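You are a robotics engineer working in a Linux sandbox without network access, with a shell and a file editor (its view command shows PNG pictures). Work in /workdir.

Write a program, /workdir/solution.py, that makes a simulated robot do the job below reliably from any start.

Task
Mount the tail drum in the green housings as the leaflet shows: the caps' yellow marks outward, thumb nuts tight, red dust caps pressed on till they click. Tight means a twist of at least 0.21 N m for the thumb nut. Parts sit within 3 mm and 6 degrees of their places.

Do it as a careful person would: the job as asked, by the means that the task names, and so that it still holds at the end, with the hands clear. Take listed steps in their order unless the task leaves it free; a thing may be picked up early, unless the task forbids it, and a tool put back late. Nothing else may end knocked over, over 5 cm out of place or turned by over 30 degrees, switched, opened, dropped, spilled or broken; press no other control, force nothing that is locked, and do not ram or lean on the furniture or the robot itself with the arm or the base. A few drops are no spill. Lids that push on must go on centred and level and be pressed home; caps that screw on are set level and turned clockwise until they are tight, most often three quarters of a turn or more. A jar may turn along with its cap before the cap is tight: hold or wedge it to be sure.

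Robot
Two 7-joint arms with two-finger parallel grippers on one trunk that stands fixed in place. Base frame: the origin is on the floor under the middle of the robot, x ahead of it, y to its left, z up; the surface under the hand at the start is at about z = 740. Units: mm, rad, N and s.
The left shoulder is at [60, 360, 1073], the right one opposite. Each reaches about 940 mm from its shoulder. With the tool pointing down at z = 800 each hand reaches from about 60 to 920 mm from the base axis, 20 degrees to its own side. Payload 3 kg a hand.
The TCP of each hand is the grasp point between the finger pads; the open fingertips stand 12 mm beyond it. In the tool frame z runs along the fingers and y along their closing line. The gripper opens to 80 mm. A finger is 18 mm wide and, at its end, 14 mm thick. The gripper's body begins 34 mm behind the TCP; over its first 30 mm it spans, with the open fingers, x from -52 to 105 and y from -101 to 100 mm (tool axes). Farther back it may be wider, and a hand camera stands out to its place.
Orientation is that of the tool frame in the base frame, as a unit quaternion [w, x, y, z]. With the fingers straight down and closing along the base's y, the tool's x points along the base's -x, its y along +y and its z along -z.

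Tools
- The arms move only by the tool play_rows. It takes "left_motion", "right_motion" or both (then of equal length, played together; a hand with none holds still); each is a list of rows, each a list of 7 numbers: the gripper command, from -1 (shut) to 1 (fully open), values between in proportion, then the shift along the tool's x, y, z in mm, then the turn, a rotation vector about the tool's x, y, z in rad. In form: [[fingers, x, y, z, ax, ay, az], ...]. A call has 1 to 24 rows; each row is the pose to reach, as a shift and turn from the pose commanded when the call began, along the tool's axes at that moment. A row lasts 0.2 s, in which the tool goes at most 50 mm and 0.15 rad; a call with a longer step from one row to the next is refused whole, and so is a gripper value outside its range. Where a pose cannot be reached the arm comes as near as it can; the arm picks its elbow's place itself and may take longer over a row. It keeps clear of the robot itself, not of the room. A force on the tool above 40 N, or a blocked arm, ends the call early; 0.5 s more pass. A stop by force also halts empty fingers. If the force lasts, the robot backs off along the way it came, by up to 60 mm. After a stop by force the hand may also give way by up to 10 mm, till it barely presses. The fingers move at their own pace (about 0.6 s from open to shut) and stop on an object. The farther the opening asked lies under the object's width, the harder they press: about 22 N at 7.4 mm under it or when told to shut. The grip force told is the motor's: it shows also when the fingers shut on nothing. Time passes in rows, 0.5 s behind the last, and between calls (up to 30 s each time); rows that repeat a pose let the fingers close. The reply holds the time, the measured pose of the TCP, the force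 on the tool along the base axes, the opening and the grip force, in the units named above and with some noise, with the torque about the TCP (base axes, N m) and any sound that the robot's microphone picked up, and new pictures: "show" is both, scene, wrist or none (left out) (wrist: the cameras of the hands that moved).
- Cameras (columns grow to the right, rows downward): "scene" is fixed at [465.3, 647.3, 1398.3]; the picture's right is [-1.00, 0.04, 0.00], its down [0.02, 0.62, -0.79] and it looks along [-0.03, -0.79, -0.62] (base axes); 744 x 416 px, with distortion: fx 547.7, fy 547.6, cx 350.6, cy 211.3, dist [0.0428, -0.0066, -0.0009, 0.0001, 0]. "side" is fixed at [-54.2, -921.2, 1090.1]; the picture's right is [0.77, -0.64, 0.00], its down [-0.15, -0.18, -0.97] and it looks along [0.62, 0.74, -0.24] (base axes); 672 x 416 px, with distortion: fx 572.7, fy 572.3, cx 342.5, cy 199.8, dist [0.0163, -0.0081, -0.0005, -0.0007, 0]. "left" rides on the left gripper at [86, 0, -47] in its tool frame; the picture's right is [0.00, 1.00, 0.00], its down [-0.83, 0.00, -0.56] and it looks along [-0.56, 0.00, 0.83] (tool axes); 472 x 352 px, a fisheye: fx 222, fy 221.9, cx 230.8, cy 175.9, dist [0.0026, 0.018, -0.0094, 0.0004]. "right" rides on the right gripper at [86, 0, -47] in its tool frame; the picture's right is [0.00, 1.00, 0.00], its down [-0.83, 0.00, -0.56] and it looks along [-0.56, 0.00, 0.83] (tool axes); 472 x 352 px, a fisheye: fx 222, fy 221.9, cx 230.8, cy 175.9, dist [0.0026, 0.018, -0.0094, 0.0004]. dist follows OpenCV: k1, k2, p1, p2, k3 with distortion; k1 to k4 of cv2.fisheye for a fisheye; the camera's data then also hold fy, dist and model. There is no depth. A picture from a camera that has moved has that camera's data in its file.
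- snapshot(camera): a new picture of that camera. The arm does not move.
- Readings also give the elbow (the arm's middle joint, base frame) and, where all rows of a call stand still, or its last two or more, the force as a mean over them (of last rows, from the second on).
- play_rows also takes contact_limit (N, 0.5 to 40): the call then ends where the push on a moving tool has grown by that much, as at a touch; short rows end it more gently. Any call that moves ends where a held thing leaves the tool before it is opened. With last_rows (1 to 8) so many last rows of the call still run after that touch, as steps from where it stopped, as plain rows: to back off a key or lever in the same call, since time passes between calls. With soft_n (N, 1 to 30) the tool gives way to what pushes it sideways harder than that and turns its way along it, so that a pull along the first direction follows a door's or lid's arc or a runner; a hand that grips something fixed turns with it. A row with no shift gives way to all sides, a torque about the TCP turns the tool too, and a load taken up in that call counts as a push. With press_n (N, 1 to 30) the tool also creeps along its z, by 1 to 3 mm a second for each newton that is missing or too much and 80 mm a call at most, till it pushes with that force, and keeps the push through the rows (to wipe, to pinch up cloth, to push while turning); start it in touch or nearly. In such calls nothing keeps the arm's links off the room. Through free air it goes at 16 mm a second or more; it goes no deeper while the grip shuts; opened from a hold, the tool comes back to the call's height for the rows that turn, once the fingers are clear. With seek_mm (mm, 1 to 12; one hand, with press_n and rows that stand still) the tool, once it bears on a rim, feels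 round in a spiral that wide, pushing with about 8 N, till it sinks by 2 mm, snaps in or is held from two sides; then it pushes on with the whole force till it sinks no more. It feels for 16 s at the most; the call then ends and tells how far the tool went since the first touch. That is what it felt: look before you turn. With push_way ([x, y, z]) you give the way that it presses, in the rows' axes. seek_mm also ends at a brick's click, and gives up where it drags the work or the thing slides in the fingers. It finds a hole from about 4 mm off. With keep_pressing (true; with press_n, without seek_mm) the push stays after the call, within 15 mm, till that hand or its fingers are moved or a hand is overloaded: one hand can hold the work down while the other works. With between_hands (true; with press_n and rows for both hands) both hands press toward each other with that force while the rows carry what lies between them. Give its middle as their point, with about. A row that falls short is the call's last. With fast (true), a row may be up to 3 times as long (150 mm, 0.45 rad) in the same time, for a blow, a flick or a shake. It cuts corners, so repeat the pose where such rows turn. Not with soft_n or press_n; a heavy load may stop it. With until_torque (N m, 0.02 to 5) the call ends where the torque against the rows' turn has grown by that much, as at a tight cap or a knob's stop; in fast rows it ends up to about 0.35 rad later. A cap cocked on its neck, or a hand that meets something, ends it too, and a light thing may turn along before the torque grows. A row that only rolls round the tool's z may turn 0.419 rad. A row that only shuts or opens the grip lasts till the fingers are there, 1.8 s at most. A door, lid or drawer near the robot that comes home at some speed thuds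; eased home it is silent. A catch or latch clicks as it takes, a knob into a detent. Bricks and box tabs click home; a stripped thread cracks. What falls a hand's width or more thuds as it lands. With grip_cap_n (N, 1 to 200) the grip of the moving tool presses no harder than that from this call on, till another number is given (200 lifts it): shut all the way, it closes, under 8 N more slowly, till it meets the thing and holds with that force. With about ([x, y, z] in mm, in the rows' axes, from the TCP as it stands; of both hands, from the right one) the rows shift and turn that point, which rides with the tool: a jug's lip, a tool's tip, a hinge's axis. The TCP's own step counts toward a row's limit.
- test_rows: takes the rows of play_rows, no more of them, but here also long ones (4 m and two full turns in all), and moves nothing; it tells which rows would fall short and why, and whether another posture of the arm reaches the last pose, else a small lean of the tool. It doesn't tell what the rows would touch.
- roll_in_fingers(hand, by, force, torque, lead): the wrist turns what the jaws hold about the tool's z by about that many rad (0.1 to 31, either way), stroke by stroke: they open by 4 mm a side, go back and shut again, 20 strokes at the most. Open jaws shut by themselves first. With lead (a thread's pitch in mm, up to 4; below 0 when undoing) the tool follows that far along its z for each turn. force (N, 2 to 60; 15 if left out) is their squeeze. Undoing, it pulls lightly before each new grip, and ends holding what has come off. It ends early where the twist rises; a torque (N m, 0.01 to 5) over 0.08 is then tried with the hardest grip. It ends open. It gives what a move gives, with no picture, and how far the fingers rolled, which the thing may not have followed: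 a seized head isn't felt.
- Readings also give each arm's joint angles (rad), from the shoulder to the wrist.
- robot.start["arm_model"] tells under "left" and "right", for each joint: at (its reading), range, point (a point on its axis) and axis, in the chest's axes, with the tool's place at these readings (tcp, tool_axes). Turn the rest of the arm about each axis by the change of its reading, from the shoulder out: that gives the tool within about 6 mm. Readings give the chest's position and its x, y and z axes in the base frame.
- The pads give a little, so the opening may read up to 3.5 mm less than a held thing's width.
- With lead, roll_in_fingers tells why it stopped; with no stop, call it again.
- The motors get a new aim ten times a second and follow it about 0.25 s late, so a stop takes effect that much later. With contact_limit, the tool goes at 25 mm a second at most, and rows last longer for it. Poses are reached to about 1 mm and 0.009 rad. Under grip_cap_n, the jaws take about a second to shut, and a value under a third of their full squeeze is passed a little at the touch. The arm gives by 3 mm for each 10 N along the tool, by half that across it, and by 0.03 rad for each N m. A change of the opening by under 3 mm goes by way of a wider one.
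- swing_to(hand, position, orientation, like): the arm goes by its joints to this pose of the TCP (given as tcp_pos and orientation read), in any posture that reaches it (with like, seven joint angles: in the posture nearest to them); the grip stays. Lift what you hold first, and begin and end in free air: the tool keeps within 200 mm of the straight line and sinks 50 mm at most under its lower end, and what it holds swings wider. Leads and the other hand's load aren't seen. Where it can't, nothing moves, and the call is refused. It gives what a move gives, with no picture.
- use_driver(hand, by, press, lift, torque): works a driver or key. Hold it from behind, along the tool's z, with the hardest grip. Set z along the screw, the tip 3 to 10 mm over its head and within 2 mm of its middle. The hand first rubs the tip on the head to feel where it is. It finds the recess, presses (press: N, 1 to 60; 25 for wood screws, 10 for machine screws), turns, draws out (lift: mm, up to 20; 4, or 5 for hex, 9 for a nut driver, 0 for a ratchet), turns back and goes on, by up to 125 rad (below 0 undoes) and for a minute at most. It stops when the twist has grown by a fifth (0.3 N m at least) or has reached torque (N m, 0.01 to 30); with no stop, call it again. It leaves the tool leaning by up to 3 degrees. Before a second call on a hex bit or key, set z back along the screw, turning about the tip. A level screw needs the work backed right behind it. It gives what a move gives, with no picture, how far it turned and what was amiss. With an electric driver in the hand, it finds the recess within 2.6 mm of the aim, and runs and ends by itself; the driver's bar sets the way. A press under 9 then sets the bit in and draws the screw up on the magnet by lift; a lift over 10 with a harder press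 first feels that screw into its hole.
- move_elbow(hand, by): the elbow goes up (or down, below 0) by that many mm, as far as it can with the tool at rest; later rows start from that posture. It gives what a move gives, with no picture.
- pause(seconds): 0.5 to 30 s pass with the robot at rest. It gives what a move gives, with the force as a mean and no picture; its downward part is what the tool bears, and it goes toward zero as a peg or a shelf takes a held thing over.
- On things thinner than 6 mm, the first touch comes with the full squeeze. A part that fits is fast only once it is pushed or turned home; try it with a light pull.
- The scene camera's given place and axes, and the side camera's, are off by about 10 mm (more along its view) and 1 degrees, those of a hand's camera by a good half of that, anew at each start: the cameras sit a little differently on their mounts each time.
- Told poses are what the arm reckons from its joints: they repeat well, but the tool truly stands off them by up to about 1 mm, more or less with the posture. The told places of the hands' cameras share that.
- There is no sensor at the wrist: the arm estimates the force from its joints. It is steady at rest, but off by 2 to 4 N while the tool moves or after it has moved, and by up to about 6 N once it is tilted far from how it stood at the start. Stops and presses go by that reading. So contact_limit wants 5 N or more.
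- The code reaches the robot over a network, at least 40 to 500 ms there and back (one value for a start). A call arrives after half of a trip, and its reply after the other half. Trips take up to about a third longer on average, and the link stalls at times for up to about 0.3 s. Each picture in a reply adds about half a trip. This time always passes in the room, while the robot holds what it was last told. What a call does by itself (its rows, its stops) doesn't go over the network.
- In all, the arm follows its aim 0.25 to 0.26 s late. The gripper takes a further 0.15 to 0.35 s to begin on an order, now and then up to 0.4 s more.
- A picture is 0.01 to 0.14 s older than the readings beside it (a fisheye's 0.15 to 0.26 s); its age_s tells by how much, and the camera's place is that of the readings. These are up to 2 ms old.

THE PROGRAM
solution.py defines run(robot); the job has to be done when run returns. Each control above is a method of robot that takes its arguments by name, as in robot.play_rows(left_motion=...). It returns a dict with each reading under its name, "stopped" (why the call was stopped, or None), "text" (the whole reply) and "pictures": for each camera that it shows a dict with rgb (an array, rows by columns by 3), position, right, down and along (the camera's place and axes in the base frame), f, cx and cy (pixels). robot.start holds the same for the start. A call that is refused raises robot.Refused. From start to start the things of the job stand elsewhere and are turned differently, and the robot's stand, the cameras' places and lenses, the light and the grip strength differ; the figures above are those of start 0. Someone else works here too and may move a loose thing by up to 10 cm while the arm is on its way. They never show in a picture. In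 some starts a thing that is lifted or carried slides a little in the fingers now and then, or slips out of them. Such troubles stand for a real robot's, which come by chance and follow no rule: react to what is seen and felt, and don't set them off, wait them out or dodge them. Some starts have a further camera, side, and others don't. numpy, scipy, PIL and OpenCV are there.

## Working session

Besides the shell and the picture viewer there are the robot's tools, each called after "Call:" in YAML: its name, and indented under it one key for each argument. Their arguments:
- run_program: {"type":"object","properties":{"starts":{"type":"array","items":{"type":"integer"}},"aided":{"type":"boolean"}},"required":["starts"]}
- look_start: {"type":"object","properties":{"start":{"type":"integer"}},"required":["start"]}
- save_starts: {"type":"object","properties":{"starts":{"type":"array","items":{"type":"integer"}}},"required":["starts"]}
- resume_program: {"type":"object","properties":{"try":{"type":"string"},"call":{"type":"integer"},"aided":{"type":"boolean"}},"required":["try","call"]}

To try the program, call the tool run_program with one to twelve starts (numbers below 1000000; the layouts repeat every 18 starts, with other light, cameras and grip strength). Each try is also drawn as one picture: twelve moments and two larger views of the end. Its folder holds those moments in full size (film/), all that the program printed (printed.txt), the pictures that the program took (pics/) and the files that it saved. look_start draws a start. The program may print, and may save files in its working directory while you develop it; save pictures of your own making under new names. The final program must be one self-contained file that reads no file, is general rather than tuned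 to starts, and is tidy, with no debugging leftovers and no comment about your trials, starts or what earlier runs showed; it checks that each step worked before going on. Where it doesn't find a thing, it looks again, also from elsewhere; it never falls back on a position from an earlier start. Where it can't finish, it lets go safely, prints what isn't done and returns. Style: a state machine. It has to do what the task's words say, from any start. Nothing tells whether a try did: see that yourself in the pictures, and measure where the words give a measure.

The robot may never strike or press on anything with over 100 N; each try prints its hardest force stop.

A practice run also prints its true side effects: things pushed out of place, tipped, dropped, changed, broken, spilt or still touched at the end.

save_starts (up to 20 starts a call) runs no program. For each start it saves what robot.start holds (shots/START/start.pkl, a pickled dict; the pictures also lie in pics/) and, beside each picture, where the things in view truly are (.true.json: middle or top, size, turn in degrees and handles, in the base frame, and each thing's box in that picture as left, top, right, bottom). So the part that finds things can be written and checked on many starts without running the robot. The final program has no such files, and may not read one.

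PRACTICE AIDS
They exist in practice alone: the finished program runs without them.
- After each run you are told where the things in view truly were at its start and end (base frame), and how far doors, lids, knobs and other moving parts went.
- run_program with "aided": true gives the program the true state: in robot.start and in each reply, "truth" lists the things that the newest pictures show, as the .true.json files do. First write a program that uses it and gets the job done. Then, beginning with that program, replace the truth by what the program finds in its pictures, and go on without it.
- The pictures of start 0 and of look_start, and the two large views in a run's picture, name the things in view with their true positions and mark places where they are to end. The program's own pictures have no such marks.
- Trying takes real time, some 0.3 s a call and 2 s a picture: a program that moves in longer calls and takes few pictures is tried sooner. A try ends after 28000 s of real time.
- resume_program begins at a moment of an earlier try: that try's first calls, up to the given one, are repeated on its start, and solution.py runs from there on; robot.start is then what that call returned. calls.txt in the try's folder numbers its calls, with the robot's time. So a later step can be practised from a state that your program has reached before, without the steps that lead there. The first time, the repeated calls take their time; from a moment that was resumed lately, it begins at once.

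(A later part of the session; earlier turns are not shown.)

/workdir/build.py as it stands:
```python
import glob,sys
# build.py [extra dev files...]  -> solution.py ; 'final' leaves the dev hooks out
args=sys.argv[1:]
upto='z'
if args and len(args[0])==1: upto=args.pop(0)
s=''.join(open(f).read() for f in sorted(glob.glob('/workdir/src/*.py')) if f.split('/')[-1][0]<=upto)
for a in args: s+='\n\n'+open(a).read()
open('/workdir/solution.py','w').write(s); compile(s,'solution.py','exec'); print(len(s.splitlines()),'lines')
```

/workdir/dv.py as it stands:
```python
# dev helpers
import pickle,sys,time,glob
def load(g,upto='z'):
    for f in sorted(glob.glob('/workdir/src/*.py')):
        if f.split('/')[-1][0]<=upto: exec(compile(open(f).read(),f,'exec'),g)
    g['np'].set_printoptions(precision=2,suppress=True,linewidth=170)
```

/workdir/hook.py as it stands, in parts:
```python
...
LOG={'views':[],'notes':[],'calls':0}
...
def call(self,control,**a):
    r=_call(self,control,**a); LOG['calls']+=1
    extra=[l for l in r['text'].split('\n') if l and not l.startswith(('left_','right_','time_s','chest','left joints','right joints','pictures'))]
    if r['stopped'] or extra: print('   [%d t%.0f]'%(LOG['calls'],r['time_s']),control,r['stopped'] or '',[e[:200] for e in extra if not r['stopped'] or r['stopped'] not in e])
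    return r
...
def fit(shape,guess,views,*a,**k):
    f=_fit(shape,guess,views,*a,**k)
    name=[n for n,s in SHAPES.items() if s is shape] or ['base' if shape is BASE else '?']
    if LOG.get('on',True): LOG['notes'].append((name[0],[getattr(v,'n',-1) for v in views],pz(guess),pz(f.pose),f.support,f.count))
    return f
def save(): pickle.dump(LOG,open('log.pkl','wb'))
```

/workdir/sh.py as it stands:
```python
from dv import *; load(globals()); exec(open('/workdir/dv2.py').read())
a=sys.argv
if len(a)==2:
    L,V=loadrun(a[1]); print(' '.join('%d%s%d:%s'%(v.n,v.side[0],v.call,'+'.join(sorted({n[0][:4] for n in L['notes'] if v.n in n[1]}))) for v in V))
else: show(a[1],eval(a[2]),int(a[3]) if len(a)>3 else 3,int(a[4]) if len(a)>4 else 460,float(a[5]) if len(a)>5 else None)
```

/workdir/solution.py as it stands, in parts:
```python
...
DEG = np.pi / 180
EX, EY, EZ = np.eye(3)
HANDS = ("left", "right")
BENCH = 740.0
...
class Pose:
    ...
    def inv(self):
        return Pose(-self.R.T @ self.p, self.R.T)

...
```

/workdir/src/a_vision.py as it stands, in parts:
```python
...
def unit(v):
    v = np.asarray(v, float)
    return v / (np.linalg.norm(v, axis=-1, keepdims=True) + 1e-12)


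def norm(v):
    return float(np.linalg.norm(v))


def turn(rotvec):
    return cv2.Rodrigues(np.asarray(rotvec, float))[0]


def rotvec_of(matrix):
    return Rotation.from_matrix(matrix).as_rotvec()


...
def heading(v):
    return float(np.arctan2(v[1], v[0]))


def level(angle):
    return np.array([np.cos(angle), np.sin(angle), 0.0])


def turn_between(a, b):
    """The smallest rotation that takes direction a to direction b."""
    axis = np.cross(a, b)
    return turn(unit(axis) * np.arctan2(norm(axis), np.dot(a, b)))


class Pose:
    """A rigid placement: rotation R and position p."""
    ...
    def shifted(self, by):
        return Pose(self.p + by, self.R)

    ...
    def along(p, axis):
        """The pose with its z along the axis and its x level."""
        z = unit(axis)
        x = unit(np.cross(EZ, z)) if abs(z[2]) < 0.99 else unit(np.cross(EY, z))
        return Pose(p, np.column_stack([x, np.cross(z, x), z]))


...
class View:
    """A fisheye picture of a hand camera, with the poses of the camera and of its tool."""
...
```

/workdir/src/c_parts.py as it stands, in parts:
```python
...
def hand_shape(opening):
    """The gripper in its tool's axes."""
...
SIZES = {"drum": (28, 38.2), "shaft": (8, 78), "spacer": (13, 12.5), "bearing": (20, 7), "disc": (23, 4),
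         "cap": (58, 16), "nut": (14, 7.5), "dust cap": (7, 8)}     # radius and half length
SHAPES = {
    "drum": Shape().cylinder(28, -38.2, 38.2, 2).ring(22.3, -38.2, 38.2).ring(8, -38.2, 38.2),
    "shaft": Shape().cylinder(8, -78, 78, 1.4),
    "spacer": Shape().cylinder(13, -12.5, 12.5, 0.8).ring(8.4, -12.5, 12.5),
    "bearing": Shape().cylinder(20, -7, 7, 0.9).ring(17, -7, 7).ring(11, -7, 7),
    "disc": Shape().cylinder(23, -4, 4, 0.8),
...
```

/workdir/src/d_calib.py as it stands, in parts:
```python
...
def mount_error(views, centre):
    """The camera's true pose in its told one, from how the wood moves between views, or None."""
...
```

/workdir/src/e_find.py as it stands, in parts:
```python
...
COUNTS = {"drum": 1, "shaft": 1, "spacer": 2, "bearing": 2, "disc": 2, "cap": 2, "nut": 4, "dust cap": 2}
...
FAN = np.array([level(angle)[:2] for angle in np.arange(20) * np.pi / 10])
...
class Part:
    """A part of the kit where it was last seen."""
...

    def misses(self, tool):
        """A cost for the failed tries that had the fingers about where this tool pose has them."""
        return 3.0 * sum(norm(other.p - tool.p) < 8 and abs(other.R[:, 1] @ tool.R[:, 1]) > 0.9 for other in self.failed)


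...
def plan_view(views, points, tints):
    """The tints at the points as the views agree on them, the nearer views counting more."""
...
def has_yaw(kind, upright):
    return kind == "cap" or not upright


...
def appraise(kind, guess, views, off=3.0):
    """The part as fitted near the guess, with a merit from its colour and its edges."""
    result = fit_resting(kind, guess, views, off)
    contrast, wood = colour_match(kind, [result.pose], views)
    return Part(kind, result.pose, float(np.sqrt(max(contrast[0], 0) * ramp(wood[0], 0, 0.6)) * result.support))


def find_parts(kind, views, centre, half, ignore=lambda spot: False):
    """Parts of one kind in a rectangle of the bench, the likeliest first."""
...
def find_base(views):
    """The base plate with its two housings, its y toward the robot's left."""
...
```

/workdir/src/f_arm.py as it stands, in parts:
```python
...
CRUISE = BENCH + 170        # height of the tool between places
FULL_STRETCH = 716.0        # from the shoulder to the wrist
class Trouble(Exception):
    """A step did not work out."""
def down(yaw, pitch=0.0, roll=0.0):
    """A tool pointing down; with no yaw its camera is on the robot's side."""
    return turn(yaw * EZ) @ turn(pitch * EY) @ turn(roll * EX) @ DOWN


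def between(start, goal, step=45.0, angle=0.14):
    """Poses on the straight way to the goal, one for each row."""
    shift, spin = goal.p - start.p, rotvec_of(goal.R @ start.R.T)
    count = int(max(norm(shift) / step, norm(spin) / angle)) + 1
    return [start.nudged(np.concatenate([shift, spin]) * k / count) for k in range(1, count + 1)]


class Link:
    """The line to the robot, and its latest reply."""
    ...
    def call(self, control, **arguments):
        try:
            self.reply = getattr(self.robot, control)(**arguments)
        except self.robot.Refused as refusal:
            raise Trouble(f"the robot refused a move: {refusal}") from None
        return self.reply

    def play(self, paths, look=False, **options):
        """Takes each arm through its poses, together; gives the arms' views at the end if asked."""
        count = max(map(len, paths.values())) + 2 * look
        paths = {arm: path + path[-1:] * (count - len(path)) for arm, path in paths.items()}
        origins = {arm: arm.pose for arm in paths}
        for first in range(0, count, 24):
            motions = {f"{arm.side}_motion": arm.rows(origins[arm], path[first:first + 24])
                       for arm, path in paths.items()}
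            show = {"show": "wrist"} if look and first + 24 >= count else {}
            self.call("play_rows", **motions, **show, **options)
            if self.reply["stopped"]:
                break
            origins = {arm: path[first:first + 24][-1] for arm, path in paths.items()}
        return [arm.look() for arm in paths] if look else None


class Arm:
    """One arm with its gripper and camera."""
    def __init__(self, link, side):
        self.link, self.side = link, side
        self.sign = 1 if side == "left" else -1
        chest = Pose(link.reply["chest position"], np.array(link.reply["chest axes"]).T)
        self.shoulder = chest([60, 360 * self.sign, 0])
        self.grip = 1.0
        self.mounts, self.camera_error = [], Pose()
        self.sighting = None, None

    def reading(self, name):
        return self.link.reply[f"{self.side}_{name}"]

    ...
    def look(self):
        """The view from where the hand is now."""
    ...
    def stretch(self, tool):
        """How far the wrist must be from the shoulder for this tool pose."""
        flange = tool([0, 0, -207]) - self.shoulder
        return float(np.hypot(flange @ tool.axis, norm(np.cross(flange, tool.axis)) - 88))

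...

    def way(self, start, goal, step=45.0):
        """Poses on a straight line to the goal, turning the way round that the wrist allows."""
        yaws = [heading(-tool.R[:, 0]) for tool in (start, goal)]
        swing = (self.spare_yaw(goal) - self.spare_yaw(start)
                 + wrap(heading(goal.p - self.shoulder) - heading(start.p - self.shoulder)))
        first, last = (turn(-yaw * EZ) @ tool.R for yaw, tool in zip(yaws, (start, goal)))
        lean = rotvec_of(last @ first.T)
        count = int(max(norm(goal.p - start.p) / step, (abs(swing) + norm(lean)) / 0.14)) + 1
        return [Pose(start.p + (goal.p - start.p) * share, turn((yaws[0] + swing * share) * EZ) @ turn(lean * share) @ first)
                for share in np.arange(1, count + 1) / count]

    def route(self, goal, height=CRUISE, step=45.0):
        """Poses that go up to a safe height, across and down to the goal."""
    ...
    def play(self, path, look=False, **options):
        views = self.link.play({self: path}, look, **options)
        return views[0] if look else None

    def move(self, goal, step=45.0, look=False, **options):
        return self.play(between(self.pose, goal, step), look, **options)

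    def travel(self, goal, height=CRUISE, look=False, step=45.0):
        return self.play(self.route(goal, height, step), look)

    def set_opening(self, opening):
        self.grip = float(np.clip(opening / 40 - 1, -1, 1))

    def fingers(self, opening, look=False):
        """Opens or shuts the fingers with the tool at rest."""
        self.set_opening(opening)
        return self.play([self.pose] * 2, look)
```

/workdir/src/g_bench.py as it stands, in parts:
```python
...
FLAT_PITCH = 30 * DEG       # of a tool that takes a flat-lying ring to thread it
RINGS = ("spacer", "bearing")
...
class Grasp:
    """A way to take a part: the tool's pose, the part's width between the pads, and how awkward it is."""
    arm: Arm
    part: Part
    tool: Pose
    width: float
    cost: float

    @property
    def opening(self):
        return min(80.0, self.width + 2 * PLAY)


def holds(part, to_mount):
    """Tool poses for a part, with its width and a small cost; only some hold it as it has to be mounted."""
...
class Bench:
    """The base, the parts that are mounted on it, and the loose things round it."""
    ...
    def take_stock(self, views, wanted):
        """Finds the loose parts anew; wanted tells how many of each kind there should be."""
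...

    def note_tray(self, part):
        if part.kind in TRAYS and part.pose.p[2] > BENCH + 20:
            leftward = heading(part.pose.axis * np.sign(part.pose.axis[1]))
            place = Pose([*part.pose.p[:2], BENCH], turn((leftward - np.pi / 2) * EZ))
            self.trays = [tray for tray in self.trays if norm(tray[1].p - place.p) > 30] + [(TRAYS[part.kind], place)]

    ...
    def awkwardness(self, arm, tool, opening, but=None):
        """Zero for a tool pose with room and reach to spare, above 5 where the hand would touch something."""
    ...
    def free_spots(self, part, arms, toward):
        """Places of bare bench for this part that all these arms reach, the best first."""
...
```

```bash
cd /workdir; cat > src/h_hands.py <<'E'


# ---------------------------------------------------------------- taking things and putting them down

HOVER = 70.0                # how far back from a grasp the hand looks at it
TOUCH = 7.0                 # the push that counts as a touch, in N
GOOD_SIGHT = 0.3            # the merit of a part that is surely seen
AWKWARD = 4.5


class Hands:
    """Both arms at the bench: they look round, take parts and carry them over to each other."""

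    def __init__(self, robot):
        self.link = Link(robot)
        self.arms = [Arm(self.link, side) for side in HANDS]
        self.bench = None

    def other(self, arm):
        return self.arms[arm is self.arms[0]]

    def look_from(self, poses):
        """Takes both arms to these poses, or as near as they reach, and gives their views."""
        return self.link.play({arm: arm.route(arm.nearest(pose), CRUISE - 40) for arm, pose in zip(self.arms, poses)}, True)

    def locate_base(self):
        views = []
        for x, y in ((480, 230), (620, 330), (380, 160)):
            views += self.look_from([Pose([x, arm.sign * y, BENCH + 280], down(0, 10 * DEG)) for arm in self.arms])
            base = find_base(views)
            if base:
                self.bench = Bench(base.pose)
                return
        raise Trouble("the base with the green housings is not in sight")

    def calibrate(self):
        """Finds how each camera sits on its hand, from looks at the wood on either side of the base."""
        stops = ((50, 18, 50, -45), (50, 0, -50, 45), (-20, 15, -35, -60), (-20, 0, 35, 60),
                 (-95, 18, -65, 0), (-95, 0, 65, 0), (-165, 15, 0, 65), (-165, 0, 0, -65))
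        pending = list(self.arms)
        for ahead, aside in ((-110, 240), (-20, 270)):
            centres = [np.array([*(self.bench.base.p[:2] + [ahead, arm.sign * aside]), BENCH + 135]) for arm in self.arms]
            views = [self.look_from([Pose(centre + [dx, arm.sign * dy, 0], down(arm.sign * yaw * DEG, pitch * DEG))
                                     for arm, centre in zip(self.arms, centres)]) for yaw, pitch, dx, dy in stops]
            for arm, own, centre in zip(self.arms, zip(*views), centres):
                error = mount_error(own, centre) if arm in pending else None
                if error:
                    arm.camera_error = error
                    pending.remove(arm)
            if not pending:
                return
        raise Trouble("the hand cameras could not be calibrated")

    def survey(self, arms, shift=0.0):
        """Views of the whole bench from above, by one arm or by both."""
        views = []
        for ahead, sideways in ((-130, 115), (60, 115), (60, -115), (-130, -115)):
            poses = {arm: Pose([*(self.bench.base.p[:2] + [ahead + shift, 235 * arm.sign + sideways]), BENCH + 260],
                               down(0, 15 * DEG)) for arm in arms}
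            if len(arms) == 1:
                self.make_way(arms[0], poses[arms[0]].p)
            views += self.link.play({arm: arm.route(arm.nearest(pose)) for arm, pose in poses.items()}, True)
        return views

    def make_way(self, arm, spot):
        """Takes the other arm out of the way of work at this spot."""
        other = self.other(arm)
        if other.held:
            wanted = other.sign * spot[1] + 240 - other.sign * other.pose.p[1]
            if wanted > 10:
                other.move(other.pose.shifted(other.sign * wanted * EY), step=30)
        elif norm(other.pose.p - other.home.p) > 20:
            other.travel(other.home)

    def sight(self, arm, part, view):
        """Renews the part's pose from a close view, seeking round about if it has been moved."""
        seen = appraise(part.kind, part.pose, [view])
        if seen.merit < GOOD_SIGHT:
            spot = part.pose.p * [1, 1, 0] + (BENCH + 190) * EZ
            yaw = heading(spot - arm.shoulder)
            views = [arm.travel(arm.nearest(Pose(spot + 40 * side * level(yaw + np.pi / 2), down(yaw, 10 * DEG))), look=True)
                     for side in (-1, 1)]
            seen = self.bench.find_again(part, views + [view])
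        if seen is None:
            self.bench.loose.remove(part)
            raise Trouble(f"a {part.kind} is not where it was")
        part.pose, part.merit = seen.pose, seen.merit

    def pick(self, grasp):
        """Takes the part and lifts it; False if it has to be tried in another way."""
        arm, part, expected = grasp.arm, grasp.part, grasp.part.pose
        self.make_way(arm, grasp.tool.p)
        arm.set_opening(grasp.opening)
        first = arm.travel(grasp.tool @ Pose(-HOVER * EZ), look=True)
        self.bench.views.append(first)
        self.sight(arm, part, first)
        change = part.pose @ expected.inv
        if arm.look() is not first or norm(part.pose.p - expected.p) > 8 or norm(rotvec_of(change.R)) > 12 * DEG:
            return False
        tool = change @ grasp.tool
        arm.move(tool @ Pose(-(HOVER - 25) * EZ))
        second = arm.move(tool, step=5, look=True, contact_limit=TOUCH)
        if norm(arm.pose.p - tool.p) > 3:
            part.failed.append(tool)
            arm.move(tool @ Pose(-HOVER * EZ), step=20)
            return False
        lying = fit(part.shape, part.pose, [first, second], [1.5, 1.5, 1.5, 0.5, 0.5, 0.01 if part.round else 2]).pose
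        arm.fingers(0)
        if abs(arm.width - grasp.width + 1) > 3:
            part.failed.append(tool)
            arm.fingers(grasp.opening)
            arm.move(tool @ Pose(-HOVER * EZ), step=20)
            return False
        self.bench.loose.remove(part)
        arm.take_up(Part(part.kind, between_pads(second.tool.inv @ lying)))
        arm.move(arm.pose.shifted(30 * EZ), step=10)
        return True

    def take(self, kind, arms, to_mount=True, parts=None):
        """Has one of these arms take a loose part of this kind, and gives that arm."""
        for _ in range(8):
            choice = [part for part in self.bench.loose if part.kind == kind and (parts is None or part in parts)]
            grasps = self.bench.grasps(choice, arms, to_mount)
            if not grasps:
                break
            if self.pick(grasps[0]):
                return grasps[0].arm
        raise Trouble(f"no {kind} could be taken")

    def put_down(self, arm, taker):
        """Sets what the arm holds on bare bench where the taker reaches it well."""
        kind, pose = arm.held.kind, arm.pose
        upright = abs((pose @ arm.held.pose).axis[2]) > 0.7
        spots = self.bench.free_spots(Part(kind, pose), [arm, taker], taker.sign * EY)
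        for _ in range(4):
            tool = min((self.resting_tool(arm, spots[0], upright, yaw) for yaw in np.arange(0, 360, 30) * DEG),
                       key=lambda tool: self.bench.awkwardness(arm, tool, min(80.0, round(arm.width + 12))))
            self.make_way(arm, tool.p)
            view = arm.travel(tool.shifted(HOVER * EZ), look=True)
            held = arm.check_hold(view)
            if plan_view([view], spots[0] + SIZES[kind][0] * np.pad(FAN, ((0, 0), (0, 1))), ["wood"]).mean() > 0.5:
                lowest = (tool @ held)(arm.held.shape.cloud)[:, 2].min()
                tool = tool.shifted((BENCH - lowest - 0.3) * EZ)
                arm.move(tool.shifted(12 * EZ), step=20)
                arm.move(tool, step=2, contact_limit=TOUCH)
                self.bench.loose.append(Part(kind, arm.pose @ held))
                arm.let_go()
                arm.move(arm.pose @ Pose(-HOVER * EZ), step=15)
                return
            spots = spots[np.linalg.norm(spots - spots[0], axis=1) > 50]
        raise Trouble(f"there is no room to set the {kind} down")

    @staticmethod
    def resting_tool(arm, spot, upright, yaw):
        """The tool's pose, turned by this yaw, in which what it holds rests level on the spot."""
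        axis = arm.pose.R @ arm.held.pose.axis
        flat = np.sign(axis[2]) * EZ if upright else unit(axis * [1, 1, 0])
        R = turn(yaw * EZ) @ turn_between(axis, flat) @ arm.pose.R
        below = (Pose(R=R) @ arm.held.pose)(arm.held.shape.cloud)[:, 2].min()
        return Pose(spot - R @ arm.held.pose.p * [1, 1, 0] - below * EZ, R)

    def bring_near(self, part, taker):
        """Moves a part to a free place if the taker cannot take it well where it lies."""
        mounting = [grasp.cost for grasp in self.bench.grasps([part], [taker])]
        anyhow = [grasp.cost for grasp in self.bench.grasps([part], self.arms, to_mount=False)]
        if anyhow and min(mounting, default=np.inf) > max(AWKWARD, min(anyhow) + 2):
            self.put_down(self.take(part.kind, self.arms, to_mount=False, parts=[part]), taker)


def between_pads(pose):
    """A part's pose in the tool's axes once the pads have centred and squared it."""
    square = max(pose.R.T, key=lambda axis: abs(axis[1]))
    if abs(pose.axis[1]) < 0.5 and abs(square[1]) < 0.98:
        spin = turn_between(pose.axis, unit(pose.axis * [1, 0, 1]))
    else:
        spin = turn_between(square, np.sign(square[1]) * EY)
    return Pose(pose.p * [1, 0, 1], spin @ pose.R)
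E
python - <<'E'
def sub(f,a,b,n=1):
    s=open(f).read(); assert a in s,(f,a); open(f,'w').write(s.replace(a,b,n))
f='/workdir/src/f_arm.py'
sub(f,'''        self.grip = 1.0
''','''        self.home = Pose([330, 450 * self.sign, BENCH + 270], down(-20 * DEG * self.sign))
        self.grip, self.held, self.held_width = 1.0, None, 0.0
''')
sub(f,'''    def way(self, start''','''    def nearest(self, tool):
        """This tool pose, drawn toward the shoulder until it is within easy reach."""
        while self.stretch(tool) > FULL_STRETCH - 20:
            tool = tool.shifted(5 * unit((self.shoulder - tool.p) * [1, 1, 0]))
        return tool

    def way(self, start''')
sub(f,'''            self.call("play_rows", **motions, **show, **options)
''','''            self.call("play_rows", **motions, **show, **options)
            for arm in paths:
                arm.mind_load()
''')
s=open(f).read()
s+='''
    def take_up(self, part):
        """Notes that the fingers hold this part; its pose is in the tool's axes."""
        self.held, self.held_width = part, self.width

    def let_go(self, play=4.5):
        self.held = None
        self.fingers(self.width + 1 + 2 * play)

    def mind_load(self):
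        if self.held and self.width < self.held_width - 4:
            kind, self.held = self.held.kind, None
            raise Trouble(f"the {kind} slipped out of the fingers")

    def check_hold(self, view, screens=()):
        """The held part's pose in the tool's axes as this view shows it, allowing for a slide in the fingers."""
        shape, known = self.held.shape, view.tool @ self.held.pose
        view.screens = view.screens[:1]
        best = fit(shape, known, [view], [0.4, 0.6, 0.4, 0.3, 1, 0.5], view.tool.R, screens, reaches=(3, 2, 1.5, 1.5))
        slid = max((fit(shape, known.shifted(drop * view.tool.axis), [view], [2.5, 0.6, 2.5, 0.3, 6, 0.5], view.tool.R, screens)
                    for drop in (0, 4, 8)), key=lambda result: result.support)
        if slid.support > best.support + 0.1:
            best, self.held.pose = slid, view.tool.inv @ slid.pose
        view.screens.append((shape, best.pose))
        return view.tool.inv @ best.pose
'''
open(f,'w').write(s)
sub('/workdir/src/e_find.py','''    def misses(self''','''    @property
    def round(self):
        """Whether the part is the same from all sides."""
        return not has_yaw(self.kind, self.upright)

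    def misses(self''')
sub('/workdir/src/g_bench.py','''    def note_tray(''','''    def find_again(self, part, views):
        """The part as found within a hand's breadth of where it was, or None."""
        self.views += views
        others = [other for other in self.loose if other is not part]
        found = [seen for seen in find_parts(part.kind, views, part.pose.p[:2], (150, 150), self.on_base)
                 if seen.merit > 0.2 and all(norm(seen.pose.p - other.pose.p) > 10 for other in others)]
        return found[0] if found else None

    def note_tray(''')
E
cat > src/i_drum.py <<'E'


# ---------------------------------------------------------------- building the drum in the air

OVERHANG = 2.5              # of a bearing beyond the shaft's end, so that it passes the housing's lip
NEAR, FAR = -1, 1


class Stack:
    """The drum in one hand, held level and sideways, while the other hand feeds parts onto its axis."""

    def __init__(self, hands, holder):
        self.hands, self.holder, self.feeder = hands, holder, hands.other(holder)
        self.shaft = None           # where the shaft's middle is along the axis
        self.rings = {}             # the same for each ring, by its kind and end

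    def present(self, swing=0.0):
        """Brings the drum to the place between the arms and gives its pose; its axis points away from the robot."""
        holder = self.holder
        place = Pose([max(510, self.hands.bench.base.p[0] - 110), 0, BENCH + 245],
                     down(holder.sign * swing, 0, -holder.sign * np.pi / 2))
        if norm(holder.pose.p - place.p) > 5 or norm(rotvec_of(holder.pose.R @ place.R.T)) > 0.05:
            holder.travel(place, place.p[2] - 10, look=True, step=30)
        return self.drum_pose(holder.look())

    def drum_pose(self, view):
        drum = view.tool @ self.holder.check_hold(view, self.pieces(view.tool @ self.forward(self.holder.held.pose))[1:])
        return Pose.along(drum.p, drum.axis * np.sign(-drum.axis @ view.tool.R[:, 0]))

    @staticmethod
    def forward(held):
        return Pose.along(held.p, held.axis * np.sign(-held.axis[0]))

    def pieces(self, drum, but=None):
        """The shapes and poses of the drum and of all that is on it."""
        offsets = [("drum", 0.0), ("shaft", self.shaft)] + [(kind, at) for (kind, _), at in self.rings.items()]
        return [(SHAPES[kind], drum @ Pose(at * EZ)) for kind, at in offsets if at is not None and kind != but]

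    def screens(self, drum, but):
        return self.pieces(drum, but) + [(hand_shape(self.holder.width), self.holder.pose)]

    def feeding_pose(self, held, drum, at):
        """The feeder's pose that has the held part on the axis, this far from the drum's middle."""
        entry = -np.sign(at) * drum.axis
        R = down(heading(drum.axis), 0, self.holder.sign * np.pi / 2)
        lead = R @ held.axis
        lead *= np.sign(held.axis[2] if abs(held.axis[2]) > 0.7 else lead @ entry)
        R = turn_between(lead, entry) @ R
        return Pose(drum(at * EZ) - R @ held.p, R)

    def shaft_offset(self, drum, views):
        """Where the shaft's middle is along the axis, and the shaft's fitted pose."""
        guesses = [drum @ Pose((self.shaft + shift) * EZ) for shift in (0, -4, 4, -8, 8)]
        best = max((fit(SHAPES["shaft"], guess, views, [0.7, 0.7, 3, 0.2, 0.2, 0.01], drum.R, self.screens(drum, "shaft"))
                    for guess in guesses), key=lambda result: result.support)
        return drum.inv(best.pose.p)[2], best

    def approach(self, end, mouth):
        """Brings the feeder beside an end; gives the axis as its own camera sees it, and the held part's pose."""
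        feeder, half = self.feeder, SIZES[self.feeder.held.kind][1]
        flat = abs(feeder.held.pose.axis[2]) > 0.7
        drum = self.present((np.pi / 2 - FLAT_PITCH) / 2 * flat)
        R = self.feeding_pose(feeder.held.pose, drum, end).R
        outward = 30 * flat * end * drum.axis
        beside = unit(np.cross(drum.axis, EZ)) * self.holder.sign
        stops = [Pose(drum(mouth * EZ) + outward + 55 * beside + 38 * rise * EZ, R) for rise in (1, -1)]
        if norm(feeder.pose.p - drum.p) > 160 or abs(feeder.pose.axis[2]) > 0.3:
            feeder.travel(stops[0].shifted(90 * beside), stops[0].p[2] - 30)
        views = [feeder.move(stop, step=30, look=True) for stop in stops]
        held = [feeder.check_hold(view) for view in views][-1]
        seen = fit(SHAPES["drum"], drum, views, [3, 3, 3, 0.4, 0.4, 0.01], drum.R, self.screens(drum, "drum"))
        axis = seen.pose
        if self.shaft is not None:
            self.shaft, shaft = self.shaft_offset(axis, views)
            axis = shaft.pose @ Pose(-self.shaft * EZ)
            mouth = self.shaft + end * 78
        ready = self.feeding_pose(held, axis, mouth + end * (half + 5))
        feeder.play(between(feeder.pose, ready.shifted(55 * beside + 5 * end * drum.axis), 30)
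                    + between(ready.shifted(55 * beside + 5 * end * drum.axis), ready, 15) + [ready] * 2)
        feeder.move(ready)
        return axis, held

    def withdraw(self, axis, end, length):
        """Takes the feeder off along the axis and then aside."""
        feeder = self.feeder
        clear = feeder.pose.shifted(end * length * axis.axis)
        aside = clear.shifted(80 * self.holder.sign * unit(np.cross(axis.axis, EZ)))
        feeder.play(between(feeder.pose, clear, 12) + between(clear, aside, 30))

    def insert_shaft(self):
        feeder = self.feeder
        axis, held = self.approach(NEAR, -38.2)
        self.hands.link.note("shaft")
        deep = self.feeding_pose(held, axis, -38.2 - 14)
        feeder.move(deep, step=4, contact_limit=10)
        self.shaft = axis.inv((feeder.pose @ held).p)[2]
        if self.shaft < -75:
            self.shaft = None
            self.withdraw(axis, NEAR, 50)
            raise Trouble("the shaft did not enter the drum")
        feeder.let_go()
        feeder.move(feeder.pose.shifted(-(78 + 9 + 6) * axis.axis), step=15)
        self.push_shaft(axis, NEAR)

    def push_shaft(self, axis, end):
        """Pushes this end of the shaft with the shut fingers until the shaft is centred."""
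        feeder = self.feeder
        feeder.fingers(0)
        tip = Pose.along(2 * EZ, EX)
        feeder.move(self.feeding_pose(tip, axis, self.shaft + end * (78 + 9 + 4)), step=15)
        feeder.move(self.feeding_pose(tip, axis, end * (78 + 9)), step=4, contact_limit=20)
        self.shaft = axis.inv(feeder.pose.p)[2] - end * (78 + 9)
        self.withdraw(axis, end, 10)
        self.shaft, _ = self.shaft_offset(self.drum_pose(self.holder.look()), [self.holder.look()])

    def thread(self, end):
        """Threads the ring that the feeder holds onto this end of the shaft."""
        feeder, kind = self.feeder, self.feeder.held.kind
        half = SIZES[kind][1]
        before = self.near_tip()
        axis, held = self.approach(end, self.shaft + end * 78)
        self.hands.link.note(kind)
        tip, ready = self.shaft + end * 78, feeder.pose
        feeder.move(self.feeding_pose(held, axis, tip + end * (half - 6)), step=2, contact_limit=TOUCH)
        feeder.move(ready.shifted(end * 6 * axis.axis), step=8)
        pushed = self.near_tip() - before
        if abs(pushed) > 2.5:
            self.shaft += pushed
            self.withdraw(axis, end, 5)
            raise Trouble(f"the {kind} pushed the shaft along")
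        at = end * (38.2 + half + 0.3) if kind == "spacer" else tip + end * (OVERHANG - half)
        feeder.move(self.feeding_pose(held, axis, at), step=3, contact_limit=10)
        self.rings[kind, end] = axis.inv((feeder.pose @ held).p)[2]
        feeder.let_go()
        self.withdraw(axis, end, 10)

    def near_tip(self):
        view = self.holder.look()
        return self.shaft_offset(self.drum_pose(view), [view])[0]
E
cat > exp3.py <<'E'
def note(self,what):
    H=LOG['hands']; S=LOG['stack']; v=S.holder.look(); D=S.drum_pose(v)
    f=S.feeder; g=f.pose@f.held.pose
    r=fit(f.held.shape,g,[v],[3,3,3,.3,.3,.01],g.R,S.screens(D,None)+[(hand_shape(f.width),f.pose)])
    e=D.inv(r.pose(EZ*SIZES[what][1]*np.sign(r.pose.axis@(D.p-r.pose.p))))
    print('   A sees',what,'at',e,'%.2f'%r.support,r.count,'told',D.inv(g.p),'shaft',S.shaft)
    f.look()
Link.note=note
def main(robot):
    H=LOG['hands']=Hands(robot); t=time.time()
    H.locate_base(); print('base',H.bench.base.p)
    H.calibrate(); print([a.camera_error.p for a in H.arms],time.time()-t)
    views=H.survey(H.arms); LOG['on']=False
    H.bench.base=find_base(views).pose; H.bench.take_stock(views,COUNTS); LOG['on']=True
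    print('base',H.bench.base.p,time.time()-t); print(' '.join('%s(%d,%d) %.2f'%(p.kind,*p.pose.p[:2],p.merit) for p in H.bench.loose))
    L,R=H.arms
    for p in list(H.bench.loose):
        if p.kind in RINGS+('shaft',): H.bring_near(p,R)
    S=LOG['stack']=Stack(H,L)
    H.take('drum',[L]); S.present()
    H.take('shaft',[R]); S.insert_shaft(); print('shaft',S.shaft)
    for kind in RINGS:
        for end in (FAR,NEAR):
            H.take(kind,[R]); S.present(); S.thread(end); print(S.shaft,S.rings,L.reading('ft_force'),time.time()-t)
    L.look(); robot.snapshot(camera='scene')
def run(robot):
    try: main(robot)
    except Exception: traceback.print_exc(file=__import__('sys').stdout)
    LOG.pop('hands',0); LOG.pop('stack',0); save()
E
cat >> hook.py <<'E'
_ch=Arm.check_hold
def check_hold(self,view,screens=()):
    k=self.held.pose; LOG['on']=False; h=_ch(self,view,screens); LOG['on']=True
    r=fit(self.held.shape,view.tool@h,[View.bare(view)],[2.5,1,2.5,.3,3,.5],view.tool.R,screens,reaches=(2,1.5)); f=view.tool.inv@r.pose
    print('   hold v%d'%view.n,self.held.kind,'SLID' if k is not self.held.pose else '',k.p,'firm',h.p-k.p,'free',f.p-k.p,'ax',(h.axis*np.sign(h.axis@k.axis)-k.axis)/DEG,'%.2f'%r.support)
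    return h
Arm.check_hold=check_hold
import copy
def bare(v): w=copy.copy(v); w.screens=v.screens[:1]; return w
View.bare=staticmethod(bare)
_pick=Hands.pick
def pick(self,g):
    p=g.part.pose; ok=_pick(self,g); print('pick',g.arm.side,g.part.kind,'cost %.1f'%g.cost,ok,g.part.pose.p,'moved',g.part.pose.p-p.p,'merit %.2f'%g.part.merit,'w',g.arm.width,g.arm.held and g.arm.held.pose.p,'t%.0f'%self.link.reply['time_s']); return ok
Hands.pick=pick
E
python build.py hook.py exp3.py
```

```text
1469 lines
```

Call:
run_program:
  starts: [0]
  aided: true

```text
start 0: the program ran to its end; ended at 257 s after 102 calls; force stops 2, the hardest at 44 N; side effects: ball bearing is still touched; spacer was dropped, not set down; tail drum was dropped, not set down; tail axle was dropped, not set down; picture: runs/009_start0/film.png
truly, at the start (base frame, mm): tail drum middle [415.0, -58.0, 786.0], turned -93.0 degrees; drum shaft middle [408.0, -218.0, 768.0], turned -93.0 degrees; brass spacer middle [476.0, 193.0, 753.0], turned -19.0 degrees; ball bearing middle [320.0, -119.0, 760.0], turned 147.0 degrees; end disc middle [396.0, 107.0, 780.0], turned -85.0 degrees; housing cap middle [602.0, 172.0, 763.0], turned 97.0 degrees; brass spacer middle [603.0, -478.0, 753.0], turned 124.0 degrees; ball bearing middle [497.0, -475.0, 760.0], turned -78.0 degrees; end disc middle [383.0, -445.0, 780.0], turned -77.0 degrees; housing cap middle [700.0, -442.0, 763.0], turned 166.0 degrees; dust cap middle [326.0, 173.0, 748.0], turned 107.0 degrees; thumb nut middle [426.0, 36.0, 747.0], turned -176.0 degrees; thumb nut middle [588.0, 34.0, 747.0], turned -27.0 degrees; dust cap middle [669.0, -208.0, 748.0], turned -77.0 degrees; thumb nut middle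 [556.0, -302.0, 747.0], turned -168.0 degrees; thumb nut middle [490.0, -380.0, 747.0], turned 74.0 degrees
truly, at the end (base frame, mm): tail drum middle [967.0, 392.0, 768.0], turned 101.0 degrees; drum shaft middle [522.0, 86.0, 748.0], turned -57.0 degrees; brass spacer middle [581.0, 61.0, 753.0], turned -163.0 degrees; ball bearing middle [320.0, -119.0, 790.0], turned 147.0 degrees; end disc middle [371.0, 101.0, 780.0], turned -98.0 degrees; housing cap middle [602.0, 171.0, 763.0], turned 97.0 degrees; brass spacer middle [598.0, 171.0, 783.0], turned -173.0 degrees; ball bearing middle [497.0, -475.0, 760.0], turned -78.0 degrees; end disc middle [383.0, -445.0, 780.0], turned -77.0 degrees; housing cap middle [700.0, -442.0, 763.0], turned 166.0 degrees; dust cap middle [326.0, 173.0, 748.0], turned 107.0 degrees; thumb nut middle [421.0, 34.0, 747.0], turned -151.0 degrees; thumb nut middle [590.0, 35.0, 747.0], turned -29.0 degrees; dust cap middle [669.0, -208.0, 748.0], turned -77.0 degrees; thumb nut middle [556.0, -302.0, 747.0], turned -168.0 degrees; thumb nut middle [490.0, -380.0, 747.0], turned 74.0 degrees
 -0.67] 0.63
   [79 t224] play_rows  ['stops so far: 3, the hardest at 44 N']
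   [80 t224] play_rows  ['stops so far: 3, the hardest at 44 N']
   hold v56 drum  [-0.16  0.    2.33] firm [-0.19 -0.01 -0.14] free [-0.13 -0.11 -0.32] ax [-0.    0.08 -0.21] 0.17
   A sees spacer at [  6.13 -17.04 -78.79] 0.22 38 told [  5.23 -17.65 -91.15] shaft 4.686731381377399
   [81 t228] play_rows  ['stops so far: 3, the hardest at 44 N']
   [82 t229] play_rows  ['stops so far: 3, the hardest at 44 N']
   hold v58 drum  [-0.16  0.    2.33] firm [-0.2  -0.02 -0.15] free [-0.11 -0.11 -0.31] ax [-0.    0.06 -0.35] 0.17
   [83 t234] play_rows  ['stops so far: 3, the hardest at 44 N']
   [84 t235] play_rows  ['stops so far: 3, the hardest at 44 N']
   [85 t237] play_rows  ['stops so far: 3, the hardest at 44 N']
4.686731381377399 {('spacer', 1): np.float64(51.04285796370277), ('spacer', -1): np.float64(-51.04131427560918)} [-2.6, 3.0, -0.4] 240.0751974582672
   [86 t242] play_rows  ['stops so far: 3, the hardest at 44 N']
   [87 t245] play_rows  ['stops so far: 3, the hardest at 44 N']
   [88 t247] play_rows  ['stops so far: 3, the hardest at 44 N']
   [89 t250] play_rows  ['stops so far: 3, the hardest at 44 N']
   [90 t252] play_rows  ['stops so far: 3, the hardest at 44 N']
   [91 t254] play_rows  ['stops so far: 3, the hardest at 44 N']
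pick right bearing cost 0.3 True [ 320.87 -118.37  760.14] moved [0.74 0.71 0.13] merit 0.45 w 39.2 [ 1.06  0.   -0.14] t254
   [92 t256] play_rows  ['stops so far: 3, the hardest at 44 N']
Traceback (most recent call last):
  File "solution.py", line 1467, in run
    try: main(robot)
         ~~~~^^^^^^^
  File "solution.py", line 1464, in main
    H.take(kind,[R]); S.present(); S.thread(end); print(S.shaft,S.rings,L.reading('ft_force'),time.time()-t)
                      ~~~~~~~~~^^
  File "solution.py", line 1278, in present
    holder.travel(place, place.p[2] - 10, look=True, step=30)
    ~~~~~~~~~~~~~^^^^^^^^^^^^^^^^^^^^^^^^^^^^^^^^^^^^^^^^^^^^
  File "solution.py", line 898, in travel
    return self.play(self.route(goal, height, step), look)
           ~~~~~~~~~^^^^^^^^^^^^^^^^^^^^^^^^^^^^^^^^^^^^^^
  File "solution.py", line 891, in play
    views = self.link.play({self: path}, look, **options)
  File "solution.py", line 790, in play
    arm.mind_load()
    ~~~~~~~~~~~~~^^
  File "solution.py", line 919, in mind_load
    raise Trouble(f"the {kind} slipped out of the fingers")
<run_path>.Trouble: the drum slipped out of the fingers
```

```bash
cd /workdir; sed -i "s/'pictures'))\]/'pictures','stops so far'))]/" hook.py; grep -v "\['stops so far[^,]*, the hardest at [0-9]* N'\]$" runs/009_start0/printed.txt | cut -c1-260 | head -70
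```

```text
base [ 558.61 -129.84  784.08]
[array([ 2.46, -1.09,  8.5 ]), array([ 0.29, -0.3 ,  6.26])] 25.37379026412964
base [ 560.09 -129.87  784.16] 45.01777458190918
drum(414,-57) 0.61 shaft(407,-217) 0.63 spacer(603,-477) 0.61 spacer(475,193) 0.58 bearing(498,-475) 0.52 bearing(320,-119) 0.47 disc(395,107) 0.70 disc(384,-444) 0.65 cap(601,171) 0.64 cap(705,-443) 0.27 nut(587,33) 0.72 nut(556,-301) 0.72 nut(490,-380) 0.70 
pick left drum cost 0.4 True [415.42 -57.31 786.83] moved [0.58 0.46 0.25] merit 0.63 w 55.4 [-0.16  0.    2.33] t68
   hold v28 drum  [-0.16  0.    2.33] firm [-0.86  0.26 -0.11] free [-0.96  0.28 -0.1 ] ax [-0.   -0.06 -0.01] 0.71
pick right shaft cost 0.4 True [ 408.79 -217.61  767.93] moved [ 1.28  0.14 -0.04] merit 0.65 w 15.5 [ 0.32 -0.    1.19] t89
   hold v31 drum  [-0.16  0.    2.33] firm [-0.87  0.24 -0.14] free [-0.97  0.25 -0.13] ax [-0.   -0.05 -0.01] 0.71
   hold v32 shaft  [ 0.32 -0.    1.19] firm [0.07 0.67 0.06] free [0.05 0.67 0.09] ax [ 0.   -0.11  0.08] 0.70
   hold v33 shaft  [ 0.32 -0.    1.19] firm [0.03 0.74 0.04] free [0.06 0.75 0.02] ax [ 0.   -0.08  0.01] 0.74
   hold v34 drum  [-0.16  0.    2.33] firm [-0.91  0.23 -0.17] free [-1.06  0.25 -0.16] ax [-0.    0.03 -0.03] 0.59
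   A sees shaft at [ -0.08   0.64 -39.82] 0.34 86 told [   1.8     0.88 -120.52] shaft None
   hold v36 drum  [-0.16  0.    2.33] firm [-0.94  0.22 -0.17] free [-1.05  0.23 -0.16] ax [-0.    0.06 -0.01] 0.69
shaft -0.17477804190673396
pick right spacer cost 1.2 True [ 604.9  -478.05  752.94] moved [ 1.56 -0.9  -0.15] merit 0.64 w 24.8 [ 0.01 -0.    3.71] t140
   hold v39 drum  [-0.16  0.    2.33] firm [-0.91  0.19 -0.19] free [-1.04  0.2  -0.18] ax [-0.    0.05 -0.01] 0.68
   hold v39 drum  [-0.16  0.    2.33] firm [-0.91  0.19 -0.19] free [-1.04  0.2  -0.18] ax [-0.    0.05 -0.01] 0.68
   hold v39 drum  [-0.16  0.    2.33] firm [-0.91  0.19 -0.19] free [-1.04  0.2  -0.18] ax [-0.    0.05 -0.01] 0.68
   hold v40 spacer  [ 0.01 -0.    3.71] firm [0.3  0.65 0.1 ] free [0.47 0.72 0.02] ax [-0.   -0.35 -0.37] 0.66
   hold v41 spacer  [ 0.01 -0.    3.71] firm [0.08 0.65 0.22] free [0.1  0.68 0.23] ax [-0.   -0.24 -0.5 ] 0.70
   hold v42 drum  [-0.16  0.    2.33] firm [-0.92  0.16 -0.21] free [-1.05  0.17 -0.2 ] ax [-0.    0.05 -0.  ] 0.67
   A sees spacer at [ 1.56  0.93 84.35] 0.00 0 told [ 1.46  0.89 96.85] shaft 0.4929256472526049
   hold v44 drum  [-0.16  0.    2.33] firm [-0.95  0.16 -0.22] free [-1.05  0.16 -0.21] ax [-0.    0.08  0.01] 0.67
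0.4929256472526049 {('spacer', 1): np.float64(51.04285796370277)} [-3.3, 2.1, -7.2] 156.55287408828735
   [62 t183] play_rows stopped in row 11 (right hand): the force on the tool changed by as much as was asked; the commanded pose now lies on the row's line, as far along as the tool got []
pick right spacer cost 2.2 False [475.74 193.39 752.95] moved [-0.15  0.21 -0.02] merit 0.63 w 34.9 None t188
pick right spacer cost 5.2 False [449.84 100.63 753.23] moved [-25.89 -92.76   0.28] merit 0.56 w 34.9 None t198
   [71 t207] play_rows stopped in row 11 (right hand): the force on the tool changed by as much as was asked; the commanded pose now lies on the row's line, as far along as the tool got []
pick right spacer cost 6.0 True [451.31 100.69 753.04] moved [ 1.47  0.06 -0.2 ] merit 0.61 w 25.2 [ 1.19 -0.    5.24] t210
   [74 t213] play_rows stopped in row 10 (right hand): the arm was blocked; the commanded pose is now the measured one ['left hand out of reach, approached as far as the arm can: row 9 (row 9: the arm would meet the other arm; short by 12.0 mm and 0.0 rad)', '
   hold v52 drum  [-0.16  0.    2.33] firm [-0.06  0.27  0.25] free [-0.17  0.26  0.22] ax [-0.    0.04  0.69] 0.12
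   hold v52 drum  [-0.16  0.    2.33] firm [-0.06  0.27  0.25] free [-0.17  0.26  0.22] ax [-0.    0.04  0.69] 0.12
   [75 t214] play_rows  ['left hand out of reach, approached as far as the arm can: row 1 (row 1: the arm would meet the other arm; short by 10.0 mm and 0.0 rad)', 'the right wrist leant on something, up to 20 N', 'stops so far: 1']
   hold v53 drum  [-0.16  0.    2.33] firm [ 0.05 -0.13 -0.05] free [-0.02 -0.04 -0.77] ax [-0.   -0.1  -0.12] 0.08
   [76 t216] play_rows stopped in row 4 (left hand): the force on the tool passed its limit at 40 N (the readings are from after the stop); the commanded pose is now the measured one ['the right wrist leant on something, up to 17 N', 'stops so far: 2, the hard
   [77 t218] play_rows stopped in row 4 (right hand): the force on the tool passed its limit at 44 N (the readings are from after the stop); the commanded pose is now the measured one ['heard: thud', 'stops so far: 3, the hardest at 44 N']
   [78 t220] play_rows stopped in row 8 (left hand): the held thing left the tool; the commanded pose is now the measured one ['heard: thud, thud', 'stops so far: 3, the hardest at 44 N']
   hold v54 spacer  [ 1.19 -0.    5.24] firm [0.46 0.59 0.1 ] free [ 0.89  0.65 -0.13] ax [-0.01 -0.08 -0.92] 0.71
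   hold v55 spacer  [ 1.19 -0.    5.24] firm [0.59 0.58 0.22] free [ 1.33  0.67 -0.14] ax [-0.01 -0.27 -0.67] 0.63
   hold v56 drum  [-0.16  0.    2.33] firm [-0.19 -0.01 -0.14] free [-0.13 -0.11 -0.32] ax [-0.    0.08 -0.21] 0.17
   A sees spacer at [  6.13 -17.04 -78.79] 0.22 38 told [  5.23 -17.65 -91.15] shaft 4.686731381377399
   hold v58 drum  [-0.16  0.    2.33] firm [-0.2  -0.02 -0.15] free [-0.11 -0.11 -0.31] ax [-0.    0.06 -0.35] 0.17
4.686731381377399 {('spacer', 1): np.float64(51.04285796370277), ('spacer', -1): np.float64(-51.04131427560918)} [-2.6, 3.0, -0.4] 240.0751974582672
pick right bearing cost 0.3 True [ 320.87 -118.37  760.14] moved [0.74 0.71 0.13] merit 0.45 w 39.2 [ 1.06  0.   -0.14] t254
Traceback (most recent call last):
  File "solution.py", line 1467, in run
    try: main(robot)
         ~~~~^^^^^^^
  File "solution.py", line 1464, in main
    H.take(kind,[R]); S.present(); S.thread(end); print(S.shaft,S.rings,L.reading('ft_force'),time.time()-t)
                      ~~~~~~~~~^^
  File "solution.py", line 1278, in present
    holder.travel(place, place.p[2] - 10, look=True, step=30)
    ~~~~~~~~~~~~~^^^^^^^^^^^^^^^^^^^^^^^^^^^^^^^^^^^^^^^^^^^^
  File "solution.py", line 898, in travel
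    return self.play(self.route(goal, height, step), look)
           ~~~~~~~~~^^^^^^^^^^^^^^^^^^^^^^^^^^^^^^^^^^^^^^
  File "solution.py", line 891, in play
    views = self.link.play({self: path}, look, **options)
  File "solution.py", line 790, in play
    arm.mind_load()
    ~~~~~~~~~~~~~^^
  File "solution.py", line 919, in mind_load
    raise Trouble(f"the {kind} slipped out of the fingers")
<run_path>.Trouble: the drum slipped out of the fingers
```

View /workdir/runs/009_start0/film.png

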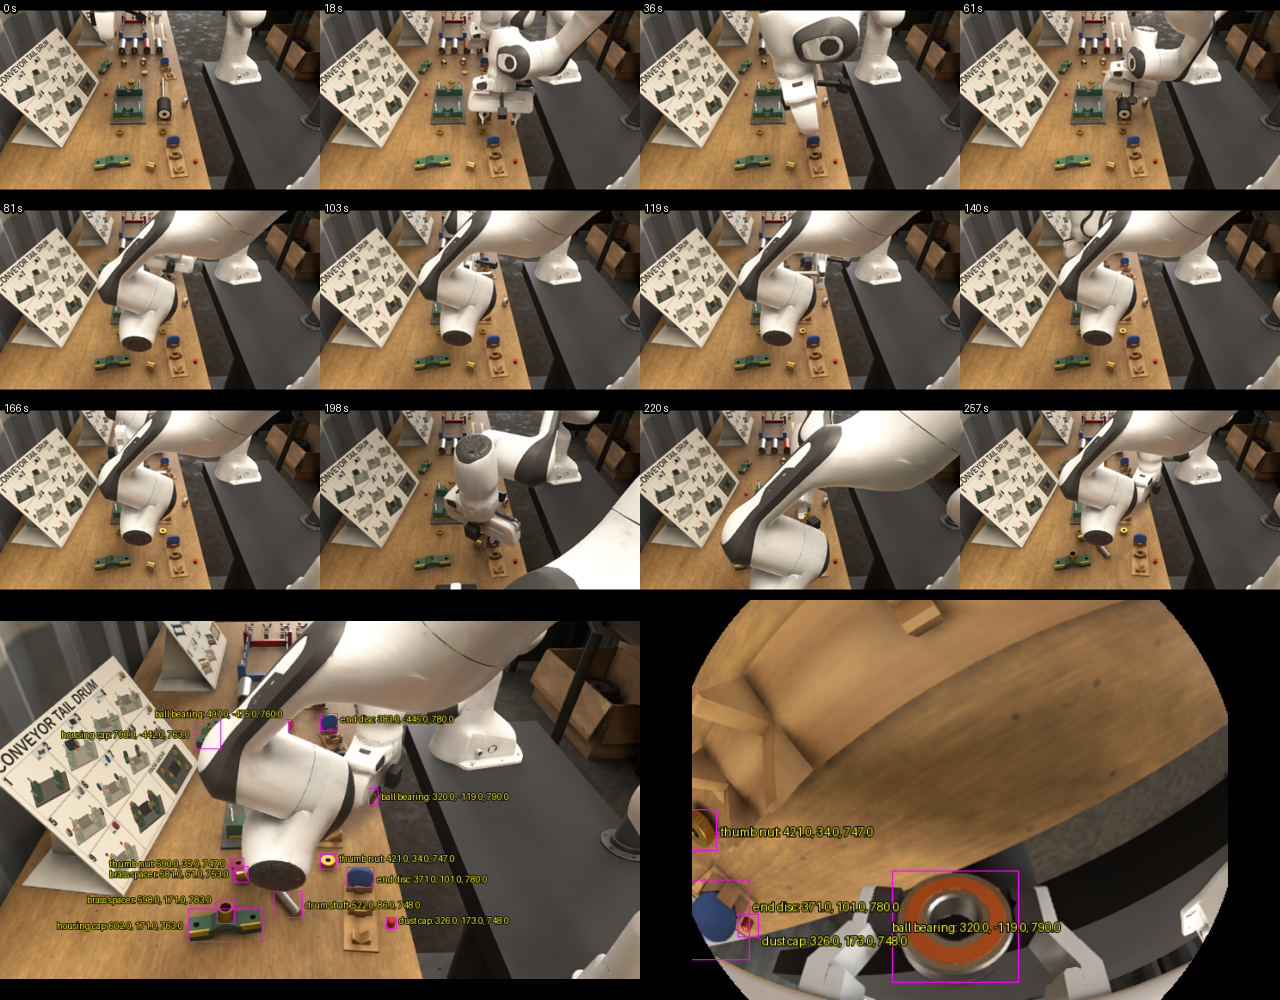

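```bash
cd /workdir; python sh.py 009_start0; sed -n 4p runs/009_start0/printed.txt | cut -c 230-; sed -n 58,66p runs/009_start0/calls.txt | cut -c1-200; python sh.py 009_start0 "[45,46,47,51,35,43]" 3 352
```

```text
0l1:base 1r1:base 2l2: 3r2: 4l3: 5r3: 6l4: 7r4: 8l5: 9r5: 10l6: 11r6: 12l7: 13r7: 14l8: 15r8: 16l9: 17r9: 18l11: 19r11: 20l12: 21r12: 22l13: 23r13: 24l14: 25r14: 26l16:drum 27l18:drum 28l22:drum 29r24:shaf 30r26:shaf 31l29:drum 32r32:drum+shaf 33r33:drum+shaf 34l35:drum+shaf 35r35: 36l42:drum+shaf 37r43:spac 38r45:spac 39l47:drum+shaf 40r49:drum+shaf+spac 41r50:drum+shaf+spac 42l52:drum+spac 43r52: 44l54:drum+shaf 45r60:spac 46r62:spac 47r66:spac 48r67:spac 49r68:spac 50r69:spac 51r71:spac 52l74:drum+shaf 53l75:drum 54r77:drum+shaf+spac 55r78:drum+shaf+spac 56l80:drum+spac 57r80: 58l82:drum+shaf 59r87:bear 60r89:bear
,-301) 0.72 nut(490,-380) 0.70 nut(425,36) 0.69 dust cap(669,-207) 0.66 dust cap(325,173) 0.60
58 154.3 s snapshot
59 156.5 s play_rows
60 158.0 s play_rows
61 158.3 s snapshot
62 162.9 s play_rows
63 164.7 s play_rows
64 166.5 s play_rows
65 170.3 s play_rows
66 175.9 s play_rows
```

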